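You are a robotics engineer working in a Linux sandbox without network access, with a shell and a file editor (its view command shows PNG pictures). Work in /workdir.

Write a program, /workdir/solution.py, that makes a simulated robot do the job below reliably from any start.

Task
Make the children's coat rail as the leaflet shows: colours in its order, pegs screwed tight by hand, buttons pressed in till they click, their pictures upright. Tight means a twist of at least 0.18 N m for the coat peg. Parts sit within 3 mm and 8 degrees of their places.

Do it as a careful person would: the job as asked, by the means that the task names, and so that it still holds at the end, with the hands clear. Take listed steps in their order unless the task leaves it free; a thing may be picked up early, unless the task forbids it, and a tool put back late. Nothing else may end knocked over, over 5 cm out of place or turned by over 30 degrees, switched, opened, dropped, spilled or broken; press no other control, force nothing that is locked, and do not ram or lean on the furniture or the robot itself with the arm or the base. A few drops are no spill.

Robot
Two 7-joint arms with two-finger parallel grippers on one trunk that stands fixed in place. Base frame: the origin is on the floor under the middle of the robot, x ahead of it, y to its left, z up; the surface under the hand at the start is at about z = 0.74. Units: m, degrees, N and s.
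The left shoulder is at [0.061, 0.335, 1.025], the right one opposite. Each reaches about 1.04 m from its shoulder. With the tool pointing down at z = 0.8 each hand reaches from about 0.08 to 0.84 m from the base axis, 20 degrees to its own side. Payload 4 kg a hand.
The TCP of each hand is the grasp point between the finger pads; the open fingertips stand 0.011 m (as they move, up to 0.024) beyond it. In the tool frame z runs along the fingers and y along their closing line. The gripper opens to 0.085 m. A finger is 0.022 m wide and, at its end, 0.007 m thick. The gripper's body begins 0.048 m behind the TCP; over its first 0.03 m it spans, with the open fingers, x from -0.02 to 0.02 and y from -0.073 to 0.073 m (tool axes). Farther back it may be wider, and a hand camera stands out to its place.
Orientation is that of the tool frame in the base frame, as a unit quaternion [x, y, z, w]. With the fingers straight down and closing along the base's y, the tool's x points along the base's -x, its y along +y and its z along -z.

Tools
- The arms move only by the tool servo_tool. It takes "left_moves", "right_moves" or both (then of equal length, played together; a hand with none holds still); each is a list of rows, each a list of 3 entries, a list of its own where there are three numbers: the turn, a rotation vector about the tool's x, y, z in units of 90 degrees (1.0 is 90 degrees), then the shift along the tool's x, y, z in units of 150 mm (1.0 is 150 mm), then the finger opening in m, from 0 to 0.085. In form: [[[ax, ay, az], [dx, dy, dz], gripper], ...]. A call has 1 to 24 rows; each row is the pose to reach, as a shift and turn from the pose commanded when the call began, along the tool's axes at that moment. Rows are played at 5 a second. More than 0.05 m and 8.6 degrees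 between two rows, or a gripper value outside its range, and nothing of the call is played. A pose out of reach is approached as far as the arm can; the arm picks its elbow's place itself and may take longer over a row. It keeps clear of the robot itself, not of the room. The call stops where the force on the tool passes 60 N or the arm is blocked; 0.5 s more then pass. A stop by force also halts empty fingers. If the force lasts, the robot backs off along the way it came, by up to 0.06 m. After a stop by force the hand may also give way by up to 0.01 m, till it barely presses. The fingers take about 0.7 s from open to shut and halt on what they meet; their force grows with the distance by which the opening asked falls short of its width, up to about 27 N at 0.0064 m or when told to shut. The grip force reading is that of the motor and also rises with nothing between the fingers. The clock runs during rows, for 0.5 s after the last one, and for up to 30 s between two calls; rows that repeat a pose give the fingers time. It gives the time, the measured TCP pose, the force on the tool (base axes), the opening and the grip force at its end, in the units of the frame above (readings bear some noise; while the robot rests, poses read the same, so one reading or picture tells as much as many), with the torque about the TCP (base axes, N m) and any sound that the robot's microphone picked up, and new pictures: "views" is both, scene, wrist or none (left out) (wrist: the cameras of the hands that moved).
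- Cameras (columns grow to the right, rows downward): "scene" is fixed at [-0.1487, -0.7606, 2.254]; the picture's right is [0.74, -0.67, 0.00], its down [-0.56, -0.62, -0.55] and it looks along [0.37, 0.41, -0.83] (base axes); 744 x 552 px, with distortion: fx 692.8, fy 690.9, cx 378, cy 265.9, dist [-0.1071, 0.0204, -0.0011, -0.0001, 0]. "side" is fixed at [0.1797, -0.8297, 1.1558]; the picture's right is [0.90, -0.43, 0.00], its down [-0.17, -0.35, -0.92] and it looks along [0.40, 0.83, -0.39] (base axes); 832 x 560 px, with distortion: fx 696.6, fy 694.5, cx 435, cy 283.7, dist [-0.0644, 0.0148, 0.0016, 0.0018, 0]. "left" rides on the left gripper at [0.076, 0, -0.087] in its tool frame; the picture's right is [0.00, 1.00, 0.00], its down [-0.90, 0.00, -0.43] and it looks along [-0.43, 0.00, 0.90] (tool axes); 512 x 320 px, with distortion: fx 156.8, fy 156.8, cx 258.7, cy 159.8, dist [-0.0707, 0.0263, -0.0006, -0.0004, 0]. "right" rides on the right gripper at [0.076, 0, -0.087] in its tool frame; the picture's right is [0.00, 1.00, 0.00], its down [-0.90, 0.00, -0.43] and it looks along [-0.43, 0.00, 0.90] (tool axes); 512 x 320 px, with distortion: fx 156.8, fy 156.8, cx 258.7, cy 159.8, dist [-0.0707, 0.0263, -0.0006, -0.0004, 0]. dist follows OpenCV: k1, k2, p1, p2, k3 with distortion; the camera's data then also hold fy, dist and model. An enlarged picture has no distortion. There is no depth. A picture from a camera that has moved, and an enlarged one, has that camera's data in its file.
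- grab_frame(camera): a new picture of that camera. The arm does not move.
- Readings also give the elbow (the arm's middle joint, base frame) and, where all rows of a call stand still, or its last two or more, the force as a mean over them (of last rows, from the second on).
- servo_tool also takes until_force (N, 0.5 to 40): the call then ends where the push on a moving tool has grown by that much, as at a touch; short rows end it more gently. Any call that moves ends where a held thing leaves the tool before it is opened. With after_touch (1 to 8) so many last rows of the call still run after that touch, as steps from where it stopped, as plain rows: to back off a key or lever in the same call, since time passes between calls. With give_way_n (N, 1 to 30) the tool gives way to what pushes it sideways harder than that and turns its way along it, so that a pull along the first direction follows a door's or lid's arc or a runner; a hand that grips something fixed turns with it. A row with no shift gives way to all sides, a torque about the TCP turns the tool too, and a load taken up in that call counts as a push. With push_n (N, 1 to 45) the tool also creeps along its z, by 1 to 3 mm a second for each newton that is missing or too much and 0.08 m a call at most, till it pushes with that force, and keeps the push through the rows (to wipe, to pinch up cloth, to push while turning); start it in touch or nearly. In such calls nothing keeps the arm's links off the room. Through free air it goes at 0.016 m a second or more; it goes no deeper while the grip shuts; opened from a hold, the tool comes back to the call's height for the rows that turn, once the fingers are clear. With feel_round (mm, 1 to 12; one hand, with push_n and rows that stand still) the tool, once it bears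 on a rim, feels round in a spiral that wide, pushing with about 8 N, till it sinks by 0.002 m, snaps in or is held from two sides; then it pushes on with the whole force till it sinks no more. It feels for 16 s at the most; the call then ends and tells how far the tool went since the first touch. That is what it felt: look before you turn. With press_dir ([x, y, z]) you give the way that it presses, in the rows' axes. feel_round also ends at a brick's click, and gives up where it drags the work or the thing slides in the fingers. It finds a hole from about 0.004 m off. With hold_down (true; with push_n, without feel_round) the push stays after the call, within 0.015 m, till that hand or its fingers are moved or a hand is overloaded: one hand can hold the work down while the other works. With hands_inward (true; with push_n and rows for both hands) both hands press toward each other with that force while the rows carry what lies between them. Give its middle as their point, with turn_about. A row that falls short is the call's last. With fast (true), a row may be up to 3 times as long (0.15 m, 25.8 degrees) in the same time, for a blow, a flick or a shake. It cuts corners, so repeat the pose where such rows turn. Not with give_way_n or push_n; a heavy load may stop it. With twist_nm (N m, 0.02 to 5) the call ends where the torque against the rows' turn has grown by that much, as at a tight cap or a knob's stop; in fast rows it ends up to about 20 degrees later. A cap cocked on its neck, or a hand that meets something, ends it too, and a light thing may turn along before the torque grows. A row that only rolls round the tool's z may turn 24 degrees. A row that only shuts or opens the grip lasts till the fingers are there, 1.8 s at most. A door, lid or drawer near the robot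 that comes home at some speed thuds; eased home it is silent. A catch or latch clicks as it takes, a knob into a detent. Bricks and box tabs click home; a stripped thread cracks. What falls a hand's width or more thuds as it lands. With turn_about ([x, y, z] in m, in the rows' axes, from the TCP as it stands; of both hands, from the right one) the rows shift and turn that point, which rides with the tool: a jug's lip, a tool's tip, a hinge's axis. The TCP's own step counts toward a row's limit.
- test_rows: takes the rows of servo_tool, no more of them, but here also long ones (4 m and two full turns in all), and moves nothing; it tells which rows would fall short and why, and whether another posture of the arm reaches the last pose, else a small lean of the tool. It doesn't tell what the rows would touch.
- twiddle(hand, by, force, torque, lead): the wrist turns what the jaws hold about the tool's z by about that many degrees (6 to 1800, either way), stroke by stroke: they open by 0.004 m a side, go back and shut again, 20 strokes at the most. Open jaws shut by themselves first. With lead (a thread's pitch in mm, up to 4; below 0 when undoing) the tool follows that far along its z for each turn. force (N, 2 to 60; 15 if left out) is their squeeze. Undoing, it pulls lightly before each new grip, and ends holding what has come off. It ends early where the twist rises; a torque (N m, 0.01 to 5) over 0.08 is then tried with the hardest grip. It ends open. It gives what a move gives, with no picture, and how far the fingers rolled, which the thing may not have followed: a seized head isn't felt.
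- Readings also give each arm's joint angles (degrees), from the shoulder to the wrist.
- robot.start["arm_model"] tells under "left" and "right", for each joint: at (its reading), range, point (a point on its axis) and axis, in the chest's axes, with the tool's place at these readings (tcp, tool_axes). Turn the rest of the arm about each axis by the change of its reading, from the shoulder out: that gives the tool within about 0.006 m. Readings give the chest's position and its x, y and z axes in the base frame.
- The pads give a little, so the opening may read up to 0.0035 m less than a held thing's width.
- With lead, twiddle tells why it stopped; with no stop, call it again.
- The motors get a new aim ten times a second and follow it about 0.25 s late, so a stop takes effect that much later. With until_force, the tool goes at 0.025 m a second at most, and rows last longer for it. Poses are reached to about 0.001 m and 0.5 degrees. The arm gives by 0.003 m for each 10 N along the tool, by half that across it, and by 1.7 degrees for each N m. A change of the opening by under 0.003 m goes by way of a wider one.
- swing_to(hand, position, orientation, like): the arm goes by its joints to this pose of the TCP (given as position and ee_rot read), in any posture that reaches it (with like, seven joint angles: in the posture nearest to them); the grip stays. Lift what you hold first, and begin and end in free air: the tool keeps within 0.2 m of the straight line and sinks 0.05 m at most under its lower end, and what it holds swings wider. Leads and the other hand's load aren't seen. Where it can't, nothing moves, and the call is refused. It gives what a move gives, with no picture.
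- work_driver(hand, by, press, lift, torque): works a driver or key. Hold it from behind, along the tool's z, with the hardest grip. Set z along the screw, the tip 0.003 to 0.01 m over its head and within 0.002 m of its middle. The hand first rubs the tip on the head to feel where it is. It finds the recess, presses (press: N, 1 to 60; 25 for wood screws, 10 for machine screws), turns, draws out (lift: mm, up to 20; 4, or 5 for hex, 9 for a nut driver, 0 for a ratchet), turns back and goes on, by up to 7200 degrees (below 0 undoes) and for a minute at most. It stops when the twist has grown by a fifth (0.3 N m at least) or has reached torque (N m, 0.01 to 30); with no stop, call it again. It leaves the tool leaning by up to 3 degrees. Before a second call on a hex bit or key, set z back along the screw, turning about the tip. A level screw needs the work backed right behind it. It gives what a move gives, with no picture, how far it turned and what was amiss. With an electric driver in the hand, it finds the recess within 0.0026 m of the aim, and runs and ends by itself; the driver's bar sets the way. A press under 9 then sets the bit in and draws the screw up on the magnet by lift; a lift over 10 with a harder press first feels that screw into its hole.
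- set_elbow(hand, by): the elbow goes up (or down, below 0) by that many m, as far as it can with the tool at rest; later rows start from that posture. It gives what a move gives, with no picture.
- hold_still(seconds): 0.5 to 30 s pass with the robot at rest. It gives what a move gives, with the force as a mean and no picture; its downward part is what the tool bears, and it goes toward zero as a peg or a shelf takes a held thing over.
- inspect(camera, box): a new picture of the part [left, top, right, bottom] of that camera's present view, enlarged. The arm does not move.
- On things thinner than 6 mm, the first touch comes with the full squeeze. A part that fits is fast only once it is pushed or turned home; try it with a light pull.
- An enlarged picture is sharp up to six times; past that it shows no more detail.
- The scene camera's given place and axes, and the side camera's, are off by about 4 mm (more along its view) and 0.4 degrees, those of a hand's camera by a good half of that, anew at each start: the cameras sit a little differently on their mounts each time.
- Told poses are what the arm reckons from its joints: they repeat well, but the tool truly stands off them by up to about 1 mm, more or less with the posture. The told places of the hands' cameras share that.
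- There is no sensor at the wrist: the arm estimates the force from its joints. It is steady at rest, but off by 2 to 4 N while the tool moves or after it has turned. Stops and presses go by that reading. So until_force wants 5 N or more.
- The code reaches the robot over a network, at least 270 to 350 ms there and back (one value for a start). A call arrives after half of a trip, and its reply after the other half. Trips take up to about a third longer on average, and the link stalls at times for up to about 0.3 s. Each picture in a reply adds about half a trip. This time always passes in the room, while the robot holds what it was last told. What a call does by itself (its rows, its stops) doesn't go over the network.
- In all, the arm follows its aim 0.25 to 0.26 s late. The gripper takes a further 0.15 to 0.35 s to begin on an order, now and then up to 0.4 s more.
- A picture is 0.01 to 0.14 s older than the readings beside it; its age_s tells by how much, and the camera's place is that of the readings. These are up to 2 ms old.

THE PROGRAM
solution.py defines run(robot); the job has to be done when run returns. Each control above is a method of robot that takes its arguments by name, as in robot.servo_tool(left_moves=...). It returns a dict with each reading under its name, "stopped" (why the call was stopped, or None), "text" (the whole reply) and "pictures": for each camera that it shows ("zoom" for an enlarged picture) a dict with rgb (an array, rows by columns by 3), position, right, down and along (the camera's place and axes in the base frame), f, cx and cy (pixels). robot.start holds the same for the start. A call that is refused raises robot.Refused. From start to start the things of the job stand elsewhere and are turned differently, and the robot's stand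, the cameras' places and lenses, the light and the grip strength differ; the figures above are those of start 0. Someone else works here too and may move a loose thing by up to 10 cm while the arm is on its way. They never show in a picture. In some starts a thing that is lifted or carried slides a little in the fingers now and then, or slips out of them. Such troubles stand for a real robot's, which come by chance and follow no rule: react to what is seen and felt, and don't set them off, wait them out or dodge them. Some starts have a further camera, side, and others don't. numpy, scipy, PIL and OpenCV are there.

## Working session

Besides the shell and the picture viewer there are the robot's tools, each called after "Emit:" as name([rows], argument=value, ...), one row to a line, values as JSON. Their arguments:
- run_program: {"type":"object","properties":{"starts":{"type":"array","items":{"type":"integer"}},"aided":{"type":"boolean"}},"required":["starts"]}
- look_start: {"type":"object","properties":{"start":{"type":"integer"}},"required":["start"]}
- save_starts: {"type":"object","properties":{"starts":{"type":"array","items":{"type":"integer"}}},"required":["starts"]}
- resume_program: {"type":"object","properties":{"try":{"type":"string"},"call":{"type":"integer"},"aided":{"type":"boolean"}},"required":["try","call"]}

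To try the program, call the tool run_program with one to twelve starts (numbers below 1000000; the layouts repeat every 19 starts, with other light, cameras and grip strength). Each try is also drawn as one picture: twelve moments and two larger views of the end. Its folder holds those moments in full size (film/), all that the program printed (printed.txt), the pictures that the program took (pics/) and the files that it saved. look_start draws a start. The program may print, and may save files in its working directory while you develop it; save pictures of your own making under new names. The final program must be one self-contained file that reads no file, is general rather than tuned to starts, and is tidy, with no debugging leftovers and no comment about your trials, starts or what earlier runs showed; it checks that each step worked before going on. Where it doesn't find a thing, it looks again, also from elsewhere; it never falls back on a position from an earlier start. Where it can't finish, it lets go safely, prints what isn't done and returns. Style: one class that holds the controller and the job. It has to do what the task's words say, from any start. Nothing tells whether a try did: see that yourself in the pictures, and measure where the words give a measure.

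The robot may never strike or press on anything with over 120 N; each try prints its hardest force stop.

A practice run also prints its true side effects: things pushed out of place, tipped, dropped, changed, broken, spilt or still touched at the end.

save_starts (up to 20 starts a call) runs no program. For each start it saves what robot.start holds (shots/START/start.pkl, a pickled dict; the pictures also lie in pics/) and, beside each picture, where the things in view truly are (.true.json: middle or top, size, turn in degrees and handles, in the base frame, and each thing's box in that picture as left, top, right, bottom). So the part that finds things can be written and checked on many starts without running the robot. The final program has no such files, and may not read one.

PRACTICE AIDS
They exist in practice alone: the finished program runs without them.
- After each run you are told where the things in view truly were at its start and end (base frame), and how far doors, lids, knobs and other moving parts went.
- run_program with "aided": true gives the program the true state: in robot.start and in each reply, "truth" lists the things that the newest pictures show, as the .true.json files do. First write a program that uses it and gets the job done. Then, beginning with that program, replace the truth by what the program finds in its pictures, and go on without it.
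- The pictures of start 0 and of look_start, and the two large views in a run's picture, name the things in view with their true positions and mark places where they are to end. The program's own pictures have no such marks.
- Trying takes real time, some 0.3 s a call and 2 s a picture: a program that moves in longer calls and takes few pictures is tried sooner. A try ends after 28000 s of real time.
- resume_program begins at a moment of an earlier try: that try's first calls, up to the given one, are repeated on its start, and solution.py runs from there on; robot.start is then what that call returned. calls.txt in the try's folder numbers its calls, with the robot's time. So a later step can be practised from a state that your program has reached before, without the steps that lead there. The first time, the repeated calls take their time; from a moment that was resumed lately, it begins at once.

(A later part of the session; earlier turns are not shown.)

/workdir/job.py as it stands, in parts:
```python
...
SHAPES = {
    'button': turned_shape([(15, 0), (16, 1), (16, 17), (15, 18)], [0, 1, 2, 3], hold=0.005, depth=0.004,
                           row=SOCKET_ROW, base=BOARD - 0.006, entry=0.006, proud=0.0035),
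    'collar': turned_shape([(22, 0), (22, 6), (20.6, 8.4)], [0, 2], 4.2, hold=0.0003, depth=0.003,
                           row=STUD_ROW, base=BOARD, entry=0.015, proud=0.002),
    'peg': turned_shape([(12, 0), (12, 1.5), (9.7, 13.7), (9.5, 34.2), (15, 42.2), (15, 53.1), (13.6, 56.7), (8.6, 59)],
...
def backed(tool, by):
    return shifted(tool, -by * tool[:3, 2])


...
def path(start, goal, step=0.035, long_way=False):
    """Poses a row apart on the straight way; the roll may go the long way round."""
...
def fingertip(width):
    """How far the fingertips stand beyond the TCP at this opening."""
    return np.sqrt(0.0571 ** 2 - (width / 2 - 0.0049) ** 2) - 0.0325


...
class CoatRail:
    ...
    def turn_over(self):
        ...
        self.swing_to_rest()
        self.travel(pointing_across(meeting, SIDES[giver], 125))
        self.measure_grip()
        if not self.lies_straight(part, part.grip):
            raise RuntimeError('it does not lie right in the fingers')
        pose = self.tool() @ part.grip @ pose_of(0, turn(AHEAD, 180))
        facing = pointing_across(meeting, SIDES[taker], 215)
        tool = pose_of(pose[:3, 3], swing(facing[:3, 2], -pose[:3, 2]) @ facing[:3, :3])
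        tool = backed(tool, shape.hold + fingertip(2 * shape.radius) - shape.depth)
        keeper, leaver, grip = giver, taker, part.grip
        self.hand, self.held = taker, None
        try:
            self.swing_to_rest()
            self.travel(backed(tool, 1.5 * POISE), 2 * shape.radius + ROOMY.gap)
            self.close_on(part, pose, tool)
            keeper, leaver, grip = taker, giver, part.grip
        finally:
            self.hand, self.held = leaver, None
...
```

```bash
cd /workdir && cp dev/job_v6.py solution.py; for s in 20 24 26; do echo "== $s"; grep -E "turn_over|close_on|measure_grip|RAISED|MOUNT|thud|stopped|check_seated" runs/019_start$s/log.txt | sed -E 's/\[(red|purple) collar[^]]*\][^]]*\]//; s/ cpu[0-9.]+//; s/<\[[^>]*> <\[[^>]*> -> None//' | cut -c1-190 | head -44; done
```

```text
== 20
 135   169.7 close_on left  b-0.0>]  <[472.6 326.6 763.6] z[-0.  0. -1.] b-135.0> 0.0424 [-1.1  0.5 -2.1] [0.1 0.3 0.1] [ -6.  40. -10. 112.  14.  29. 122.]
 137   172.2 measure_grip left -> None <[-0.2  0.  19.9] z[ 0.  0. -1.] b-135.0> 
 143   185.1 measure_grip left -> None <[-2.9 -0.  21.7] z[-0. -0. -1.] b-135.0> 
 148   202.4 close_on right  b-0.0>]  <[511.  -85.6 918.3] z[-0.  1. -0.] b-0.0> 0.0424 [-2.2 -3.1 -1. ] [3.3 1.  0.3] [-20.  64. -17. 102. -74.  79.  37.]
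 157   226.4 measure_grip right -> None <[-1.2 -0.2 21.9] z[ 0. -0. -1.] b45.0> UPTURNED
 157   226.4 turn_over right -> None
 160   230.5 measure_grip right -> None <[-2.2 -0.1 23.4] z[ 0.04  0.   -1.  ] b45.0> UPTURNED
 163   238.9 === MOUNT collar 0
 197   290.7 close_on right  b-0.0>]  <[388.7 -59.9 764. ] z[ 0.01  0.   -1.  ] b135.0> 0.0424 [ 1.6 -1.3 -3.5] [0.7 0.2 0.7] [ 35.  40.  -5. 110.   7.  29.  89.]
 199   292.3 measure_grip right -> None <[ 0.7 -0.2 19.6] z[ 0. -0. -1.] b135.0> UPTURNED
 205   307.1 measure_grip right -> None <[ 1.7 -0.5 14.9] z[-0.04 -0.   -1.  ] b134.9> UPTURNED
 210   323.9 close_on left  b-0.0>]  <[513.3 -48.4 922.3] z[-0.03 -1.   -0.04] b0.2> 0.0424 [-1.6 -0.6  0.4] [-0.5 -1.2 -3.3] [  0.  62. -13. 100. -90.  75.  37.]
 217   344.4 measure_grip left -> None <[-1.1  0.  20.6] z[ 0. -0. -1.] b-45.1> 
 217   344.4 turn_over left -> None
 221   348.4 measure_grip left -> None <[-1.3  0.1 21. ] z[ 0. -0. -1.] b-45.1> 
 223   351.3 measure_grip left -> None <[-1.4  0.  21. ] z[ 0. -0. -1.] b-45.1> 
 227   358.5 check_seated left  b-0.2>] <[588.9 111.9 770.2] z[0. 0. 1.] b-0.2> -> None
 234   370.3 close_on left  b-0.0>]  <[634.7 409.  763.4] z[ 0.  0. -1.] b-134.8> 0.0435 [-0.7 -2.4 -1. ] [-0.1  0.8 -1. ] [ -4.  54.   6.  76.  -6.  50. 147.]
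 236   371.9 measure_grip left -> None <[ 0.   0.  19.5] z[-0. -0. -1.] b-134.8> 
 238   373.9    * servo_tool e tool; the commanded pose is now the measured one thud None [ -6.  10.   7. 115.  -2.  55. 148.] [0.3888 0.3941 0.9503] 0.0000
 238   376.5 rest RAISED it has slipped out of the fingers
 238   376.5 turn_over RAISED it has slipped out of the fingers
 238   376.5 === MOUNT collar 4
 273   425.0 close_on left  b-0.0>]  <[515.4 403.5 763.8] z[-0.01  0.   -1.  ] b-134.8> 0.0435 [-0.4  1.   0.5] [-1.3  2.3 -1.4] [ -6.  43.   4. 103.  -4.  34. 148.]
 275   426.6 measure_grip left -> None <[ 0.2  0.1 19.7] z[ 0.  0. -1.] b-134.8> 
 279   435.3 measure_grip left -> None <[ 0.3  0.  19.3] z[ 0.  0. -1.] b-134.8> 
 290   459.0 close_on right  b0.1>]  <[386.6 -60.4 764. ] z[ 0.  0. -1.] b135.0> 0.0435 [ 1.2  1.4 -3.7] [ 1.8 -1.   0.6] [ 32.  41. -11. 110.  14.  30.  83.]
 292   460.7 measure_grip right -> None <[ 0.4 -0.1 19.2] z[ 0. -0. -1.] b134.9> 
 297   466.3 measure_grip right -> None <[ 0.  -0.1 19.8] z[ 0. -0. -1.] b134.9> 
 299   469.2 measure_grip right -> None <[ 0.1 -0.2 19.8] z[-0.  0. -1.] b134.9> 
 303   476.6 check_seated right  b-0.2>] <[ 587.9 -239.8  770.2] z[0. 0. 1.] b-0.2> -> None
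== 24
 136   178.8 close_on left  b-0.0>]  <[532.  362.  772.7] z[ 0.  0. -1.] b-135.4> 0.0432 [ 0.2  0.7 -0.5] [ 0. -2. -1.] [-10.  43.  -9. 100.  11.  37. 130.]
 138   180.6 measure_grip left -> None <[-0.1  0.1 18. ] z[-0.  0. -1.] b-135.4> 
 144   194.3 measure_grip left -> None <[-0.4  0.2 18.4] z[-0.  0. -1.] b-135.4> 
 149   211.8 close_on right  b-0.0>]  <[511.8  16.4 921.3] z[-0.    1.   -0.01] b-0.1> 0.0432 [ 3.1 -0.5  0.4] [ 0.2  1.  -0.8] [ -7.  64. -18. 102. -86.  74.  40.]
 158   235.2 measure_grip right -> None <[ 0.2 -0.2 19.7] z[ 0.  0. -1.] b46.1> UPTURNED
 158   235.2 turn_over right -> None
 161   239.8 measure_grip right -> None <[ 0.  -0.1 19.9] z[ 0.  0. -1.] b46.1> UPTURNED
 164   247.6 === MOUNT collar 0
 198   295.1 close_on left  b0.0>]  <[437.2   1.7 763.3] z[-0.   -0.01 -1.  ] b-135.1> 0.0429 [ 0.1  0.5 -0.3] [-0.2  1.5 -1.5] [40. 46. -0. 95. -0. 39. 95.]
 200   296.8 measure_grip left -> None <[-0.   0.1 18.7] z[ 0. -0. -1.] b-135.1> UPTURNED
 206   312.2 measure_grip left -> None <[-0.2  0.1 18.9] z[ 0. -0. -1.] b-135.1> UPTURNED
 211   331.2 close_on right  b0.0>]  <[511.3  15.4 920. ] z[-0.01  1.   -0.  ] b0.5> 0.0429 [0.3 0.7 2.1] [ 1.6 -1.9 -0.2] [  4.  62.  -1. 102. -93.  88.  39.]
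 218   352.2 measure_grip right -> None <[-1.2 -0.1 21. ] z[-0.  0. -1.] b44.8> 
 218   352.2 turn_over right -> None
 221   356.1 measure_grip right -> None <[-1.2 -0.2 20.9] z[-0.  0. -1.] b44.8> 
 232   381.3 close_on left  b89.9>]  <[437.5   1.  764.2] z[ 0. -0. -1.] b-135.0> 0.0429 [-0.9 -0.5 -0.6] [ 1.   0.9 -0.1] [39. 46. -3. 95.  4. 39. 91.]
 234   383.0 measure_grip left -> None <[ 0.2  0.1 18.8] z[ 0.  0. -1.] b135.2> 
 239   389.0 measure_grip left -> None <[ 0.2  0.1 18.8] z[ 0. -0. -1.] b135.2> 
 241   391.9 measure_grip left -> None <[ 0.1  0.1 19. ] z[ 0. -0. -1.] b135.2> 
 245   400.3 check_seated left  b-0.0>] <[588.8 210.2 770.2] z[0. 0. 1.] b-0.0> -> None
 255   415.4 close_on left  b-0.0>]  <[677.4 432.9 773.8] z[ 0.01  0.   -1.  ] b-135.0> 0.0439 [-0.3  1.1 -2.6] [ 0.7  1.6 -0.5] [-12.  58.  -6.  64.   7.  58. 141.]
 257   417.0 measure_grip left -> None <[-0.1  0.1 19.6] z[-0. -0. -1.] b-134.9> 
 263   430.8 measure_grip left -> None <[-0.2  0.1 19.7] z[-0. -0. -1.] b-134.9> 
 268   450.2 close_on right  b-0.0>]  <[511.9  14.9 921. ] z[ 0.01  1.   -0.01] b-0.7> 0.0439 [-1.  -0.1 -2.3] [ 1.1  0.  -0.6] [  2.  62.  -4. 103. -93.  86.  40.]
 276   474.3 measure_grip right -> None <[-0.1 -0.2 20.9] z[ 0. -0. -1.] b44.9> UPTURNED
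 276   474.3 turn_over right -> None
 279   478.3 measure_grip right -> None <[-0.1 -0.1 20.9] z[ 0. -0. -1.] b44.9> UPTURNED
 282   486.4 === MOUNT collar 4
 289   496.9 close_on right  b90.0>]  <[437.5  -0.3 764.1] z[-0.  0. -1.] b135.2> 0.0439 [-0.5  0.1 -1.6] [-1.   0.6  0.1] [ 50.  47.  14.  95. -16.  41. 108.]
 291   498.6 measure_grip right -> None <[ 0.2 -0.1 19.2] z[ 0. -0. -1.] b45.2> UPTURNED
 297   516.2 measure_grip right -> None <[ 0.3 -0.1 19.2] z[ 0. -0. -1.] b45.2> UPTURNED
 302   534.4 close_on left  b90.0>]  <[513.   52.9 921.1] z[-0.01 -1.    0.  ] b-0.4> 0.0439 [2.3 0.6 0.6] [-3.1 -0.8 -3.4] [ -2.  62.   4. 103. -87.  94.  40.]
 309   555.0 measure_grip left -> None <[ 1.1  0.1 20.8] z[ 0.  0. -1.] b45.2> 
 309   555.0 turn_over left -> None
 312   558.9 measure_grip left -> None <[ 1.1  0.1 20.8] z[ 0.  0. -1.] b45.2> 
 323   583.9 close_on right  b-179.9>]  <[437.8  -1.1 763.5] z[ 0.  0. -1.] b135.2> 0.0439 [-0.1 -0.7 -3. ] [1.8 1.8 0.1] [36. 47. -9. 95. 10. 39. 86.]
 325   585.6 measure_grip right -> None <[ 0.2 -0.1 18.6] z[-0.  0. -1.] b-44.9> 
 330   591.5 measure_grip right -> None <[ 0.1 -0.2 18.7] z[-0.  0. -1.] b-44.9> 
 332   594.5 measure_grip right -> None <[ 0.2 -0.2 18.8] z[-0.  0. -1.] b-44.9> 
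 336   601.9 check_seated right  b-0.0>] <[ 588.7 -142.   770.2] z[0. 0. 1.] b-0.0> -> None
== 26
 132   167.6 close_on left  b0.0>]  <[677.2 286.6 772.8] z[ 0.  0. -1.] b-105.0> 0.0428 [-0.3  0.7  0.6] [-1.  -0.1  0.5] [ 2. 57. -4. 66.  4. 57. 98.]
 134   169.3 measure_grip left -> None <[ 1.1  0.3 17.5] z[-0.  0. -1.] b-105.0> 
 140   183.5 measure_grip left -> None <[ 0.4  0.4 18.7] z[-0.  0. -1.] b-105.0> 
 145   201.1 close_on right  b0.0>]  <[465.2  16.1 921.4] z[-0.  1.  0.] b0.1> 0.0428 [-5.6 -1.7  0.9] [-1.1 -0.2  0.6] [ -8.  63. -18. 112. -89.  74.  48.]
 154   224.3 measure_grip right -> None <[ 0.1 -0.2 21.8] z[ 0. -0. -1.] b15.0> UPTURNED
 154   224.3 turn_over right -> None
 157   228.5 measure_grip right -> None <[-0.1 -0.1 22. ] z[ 0. -0. -1.] b15.0> UPTURNED
 160   236.7 === MOUNT collar 0
 192   282.0 close_on left  b5.2>]  <[ 390.4 -119.8  763.4] z[ 0. -0. -1.] b-135.0> 0.0425 [-1.8 -0.7  1. ] [-0.3  0.3  0.2] [54. 51.  1. 82. -1. 46. 82.]
 194   283.7 measure_grip left -> None <[ 0.9  0.3 19.2] z[ 0.  0. -1.] b-140.2> UPTURNED
 200   301.5 measure_grip left -> None <[ 0.7  0.4 19.7] z[ 0. -0. -1.] b-140.2> UPTURNED
 205   319.4 close_on right  b5.2>]  <[464.8  14.  920.8] z[-0.    1.    0.01] b0.6> 0.0425 [-4.6  1.3 -2. ] [ 0.1 -0.6 -1.3] [  4.  61.  -2. 112. -94.  88.  48.]
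 212   340.3 measure_grip right -> None <[-0.1 -0.1 21.9] z[-0. -0. -1.] b50.0> 
 212   340.3 turn_over right -> None
 215   344.6 measure_grip right -> None <[-0.2 -0.2 22.1] z[-0. -0. -1.] b50.0> 
 226   368.3 close_on left  b85.1>]  <[ 388.2 -119.5  764. ] z[ 0.  0. -1.] b-135.0> 0.0425 [0.  0.3 2.2] [-0.6 -0.3  0.5] [52. 51. -3. 82.  3. 46. 79.]
 228   369.9 measure_grip left -> None <[-0.6  0.3 19.6] z[ 0.  0. -1.] b140.0> 
 233   376.6 measure_grip left -> None <[-0.9  0.4 19.9] z[ 0. -0. -1.] b140.0> 
 235   379.6 measure_grip left -> None <[-0.9  0.3 20. ] z[ 0.  0. -1.] b140.0> 
 241   385.9 measure_grip left -> None <[-0.9  0.4 19.8] z[ 0. -0. -1.] b140.0> 
 243   388.8 measure_grip left -> None <[-0.9  0.4 20. ] z[ 0.  0. -1.] b140.0> 
 247   396.4 check_seated left  b0.1>] <[540.3 209.9 770.2] z[0. 0. 1.] b0.1> -> None
 256   418.5 close_on left  b0.0>]  <[759.9 474.2 765.1] z[ 0.21  0.01 -0.98] b-179.8> 0.0440 [1.4 0.4 0.1] [-1.1 -0.6  0. ] [   8.   72.   58.   57.  -65.   66. -138.]
 258   420.4 measure_grip left -> None <[ 7.4  0.4 18.9] z[-0.22  0.   -0.98] b-179.7> 
 263   435.3 measure_grip left -> None <[ 7.   0.3 19.6] z[-0.2   0.   -0.98] b-179.7> 
 274   454.5 close_on left  b44.8>]  <[ 389.9 -119.3  764.2] z[-0. -0. -1.] b-135.1> 0.0440 [ 1.6 -0.9 -0.8] [-0.4  0.3 -0.3] [51. 52. -5. 82.  5. 47. 78.]
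 276   456.1 measure_grip left -> None <[ 0.6  0.3 18.2] z[ 0.  0. -1.] b-179.9> 
 282   471.9 measure_grip left -> None <[ 0.4  0.3 18.7] z[-0.  0. -1.] b-179.9> 
 287   490.7 close_on right  b44.8>]  <[463.   14.9 921.8] z[ 0.01  1.   -0.01] b-0.7> 0.0440 [-4.4 -4.2 -2. ] [-0.4 -0.1  1.1] [  6.  60.   2. 113. -96.  90.  48.]
 294   511.3 measure_grip right -> None <[ 2.2 -0.2 22. ] z[ 0. -0. -1.] b89.6> UPTURNED
 294   511.3 turn_over right -> None
 297   515.6 measure_grip right -> None <[ 2.1 -0.1 22.1] z[ 0. -0. -1.] b89.6> UPTURNED
 300   523.0 === MOUNT collar 4
 309   539.7 close_on left  b45.2>]  <[ 388.8 -120.2  763.1] z[ 0. -0. -1.] b-135.2> 0.0440 [ 0.6 -0.7 -0.2] [ 0.3 -0.9 -1.6] [49. 52. -9. 82. 10. 46. 74.]
 311   541.4 measure_grip left -> None <[-0.3  0.3 18.6] z[ 0. -0. -1.] b179.6> UPTURNED
 317   556.8 measure_grip left -> None <[-0.3  0.4 18.8] z[-0.  0. -1.] b179.6> UPTURNED
 322   575.5 close_on right  b45.2>]  <[462.4  14.9 920.2] z[0. 1. 0.] b0.1> 0.0440 [-3.3 -1.   2.1] [-0.2  1.  -0.5] [  6.  61.   1. 113. -95.  91.  49.]
 329   596.0 measure_grip right -> None <[ 1.1 -0.2 21.4] z[ 0.  0. -1.] b90.8> 
 329   596.0 turn_over right -> None
 333   600.0 measure_grip right -> None <[ 1.  -0.2 21.6] z[-0.  0. -1.] b90.8> 
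 335   603.1 measure_grip right -> None <[ 1.  -0.2 21.7] z[-0.  0. -1.] b90.8> 
 339   610.6 check_seated right  b0.1>] <[ 540.8 -142.2  770.2] z[0. 0. 1.] b0.1> -> None
```

```bash
cd /workdir && python3 - <<'E'
s=open('job.py').read()
def rep(old,new):
    global s
    assert s.count(old)==1,(s.count(old),old); s=s.replace(old,new)
rep('''        tool = backed(tool, shape.hold + fingertip(2 * shape.radius) - shape.depth)
''','''        tool = backed(tool, fingertip(2 * shape.radius) - shape.half - 0.0005)      # the pads span the whole rim
''')
open('job.py','w').write(s)
import job; sh=job.SHAPES['collar']; print(job.fingertip(.044), sh.hold+job.fingertip(.044)-sh.depth, job.fingertip(.044)-sh.half-.0005)
import cv2,numpy as np,re,glob,os
log=open('runs/019_start24/log.txt').read()
fs=sorted(glob.glob('runs/019_start24/pics/*_zoom.png'))
tiles=[]
for f in fs[-36:]:
    im=cv2.resize(cv2.imread(f),(213,133)); cv2.putText(im,os.path.basename(f)[:3],(4,18),0,0.6,(255,255,0),2); tiles.append(im)
cv2.imwrite('dev/flip_sheet.png',np.vstack([np.hstack(tiles[i:i+9]) for i in range(0,len(tiles),9)]))
E
awk 'length>120{print FILENAME": "FNR": "length}' job.py; python3 -m pyflakes job.py 2>/dev/null; diff dev/job_v6.py job.py | grep '^>' | cut -c3- | sed -n 1,140p
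```

```text
0.021979353887504938 0.01927935388750494 0.017279353887504935
set down on a free spot and taken anew; a collar that lies upside down is turned over from hand to
hand. Poses are 4 x 4 matrices in the base frame; a part's z is its axis, and a button's x points
to the top of its picture.
UPTURNED = turned_shape([(20.6, 0), (22, 2.4), (22, 8.4)], [0, 2], 4.2)        # a collar, its underside up
def pointing_across(position, side, yaw):
    """A pose in which the hand of this side faces the other one, its fingertips at `position`."""
    return pose_of(position + 0.02 * side * LEFT, turn(AHEAD, -90 * side) @ turn(UP, yaw * side) @ DOWN)


def best_fits(view, guesses, reach, handicap=0.1, **doubts):
    """The fits that come of the likeliest of some (kind, pose) guesses, and of the first just as it
    stands; the best first. A collar is also tried upturned, with a handicap on its score."""
    fits = []
    for shapes, penalty in ((SHAPES, 0), ({'collar': UPTURNED}, handicap)):
        own = [(kind, pose) for kind, pose in guesses if kind in shapes]
        slid = sorted(((*slide(view, shapes[kind], pose, reach), kind) for kind, pose in own), key=lambda s: -s[0])
        found = [(*fit(view, shapes[kind], pose, **doubts), kind) for _, pose, kind in slid[:10]]
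        found += [(*fit(view, shapes[kind], pose, reaches=(1, 0.7, 0.5, 0.5), **doubts), kind)
                  for kind, pose in own[:1]]
        fits += [Record(score=score - penalty, pose=pose, kind=kind, shape=shapes[kind]) for score, pose, kind in found]
    return sorted(fits, key=lambda one: -one.score)
        for _ in range(5):
            if part.upturned and self.lies_straight(part, part.grip):
                self.turn_over()
            if plan and plan.final and not part.upturned:
        self.close_on(part, part.pose, part.pose @ inv(plan.grip))
        self.failed_grasps.pop()
        self.move(shifted(self.tool(), 0.025 * UP), 0.008)
        self.measure_grip()

    def close_on(self, part, pose, tool):
        """Goes the last stretch to this tool pose, and shuts the fingers on the part at `pose`."""
        part.grip = inv(self.tool()) @ pose
    def turn_over(self):
        """Passes the held collar to the other hand, which takes it from its other side."""
        part, giver = self.held, self.hand
        taker, = set(SIDES) - {giver}
        shape = SHAPES[part.kind]
        meeting = apply(self.board, [-0.1, 0, TABLE + 0.18])
        self.rest()
        self.swing_to_rest()
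        self.travel(pointing_across(meeting, SIDES[giver], 125))
        self.measure_grip()
        if not self.lies_straight(part, part.grip):
            raise RuntimeError('it does not lie right in the fingers')
        pose = self.tool() @ part.grip @ pose_of(0, turn(AHEAD, 180))
        facing = pointing_across(meeting, SIDES[taker], 215)
        tool = pose_of(pose[:3, 3], swing(facing[:3, 2], -pose[:3, 2]) @ facing[:3, :3])
        tool = backed(tool, fingertip(2 * shape.radius) - shape.half - 0.0005)      # the pads span the whole rim
        keeper, leaver, grip = giver, taker, part.grip
        self.hand, self.held = taker, None
        try:
            self.swing_to_rest()
            self.travel(backed(tool, 1.5 * POISE), 2 * shape.radius + ROOMY.gap)
            self.close_on(part, pose, tool)
            keeper, leaver, grip = taker, giver, part.grip
        finally:
            self.hand, self.held = leaver, None
            self.set_fingers(2 * shape.radius + ROOMY.gap)
            self.move(backed(self.tool(), 1.5 * POISE))
            self.rest()
            self.hand, self.held, part.grip = keeper, part, grip
        self.raise_elbow()
        self.travel(pointing_down(meeting, 45 * SIDES[taker]))
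        self.measure_grip()

            if part.upturned or not self.lies_straight(part, part.grip):
                raise RuntimeError('it does not lie right in the fingers')
        """Lowers the part into its seat; True if it went in. A peg stops at the thread's start,
        and a part that has slid up between the fingers stops where their tips meet the board."""
        overhang = BOARD - apply(tool, hull(2 * shape.radius))[:, 2].min()
        proud = max(shape.proud, min(overhang + 0.002, shape.entry / 2))
            return 'snap' in self.heard or self.tool()[2, 3] - tool[2, 3] < proud + slack
        if seat is not None and self.lies_straight(part, grip):
                if part is self.held and not final:
                    # It may have slid up between the fingers, so that their tips reach the table first.
                    goal = shifted(goal, np.clip(TABLE - apply(goal, fingers)[:, 2].min(), 0, 0.01) * UP)
    def lies_straight(part, grip):
                                 upturned=False, sightings=[], sure=False))
        pose = self.bed(view, best.shape, best.pose)
            best = best_fits(view, guesses, reach, handicap=0.03, tilt=(1e-6, 0.1))[0]
            _, pose = fit_level(view, best.shape, stood(pose[:3, 3], -tool[:3, 2]), 0.005)
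        part.grip, part.upturned = inv(tool) @ pose, best.shape is UPTURNED
            if not self.travel(self.rest_pose(), None if self.held else 0.085, optional=True):
```

View /workdir/dev/flip_sheet.png

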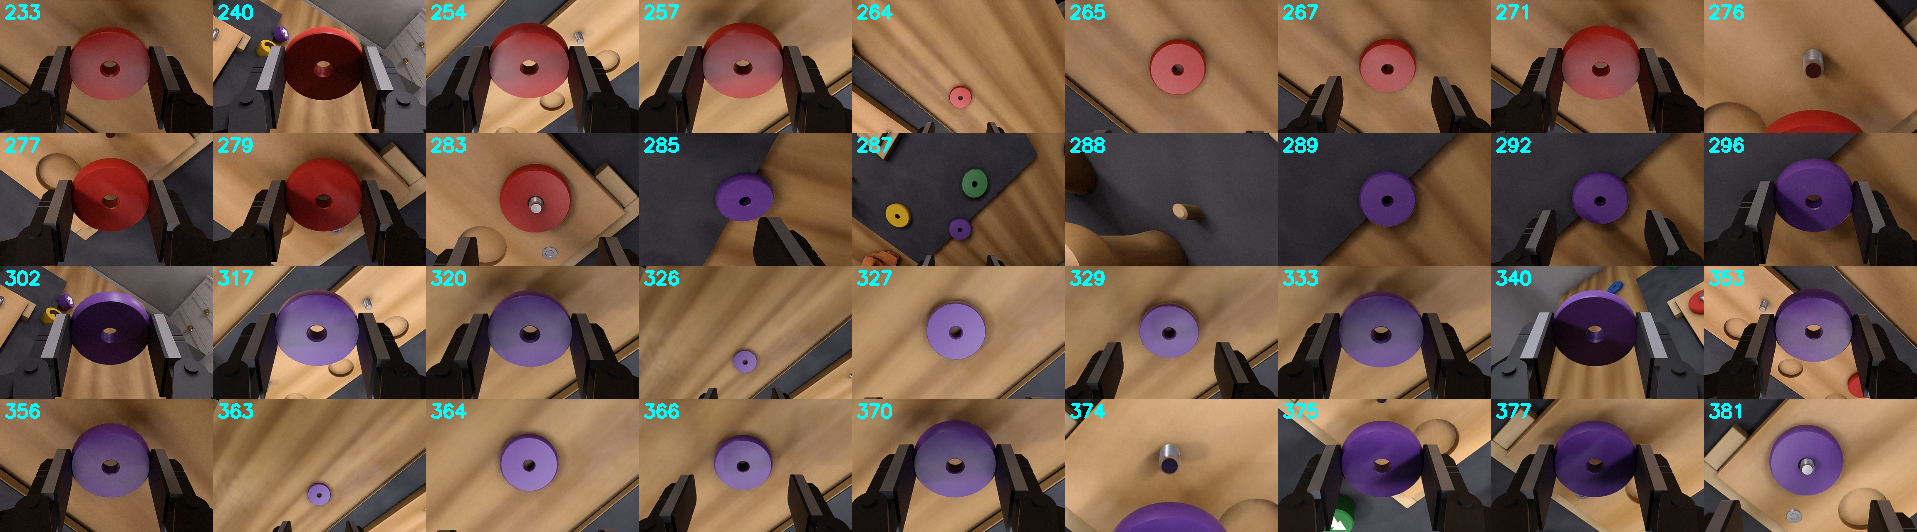

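```bash
cd /workdir && cp job.py solution.py && cp job.py dev/job_v8.py && python3 -m py_compile solution.py
```

```text
(no output)
```

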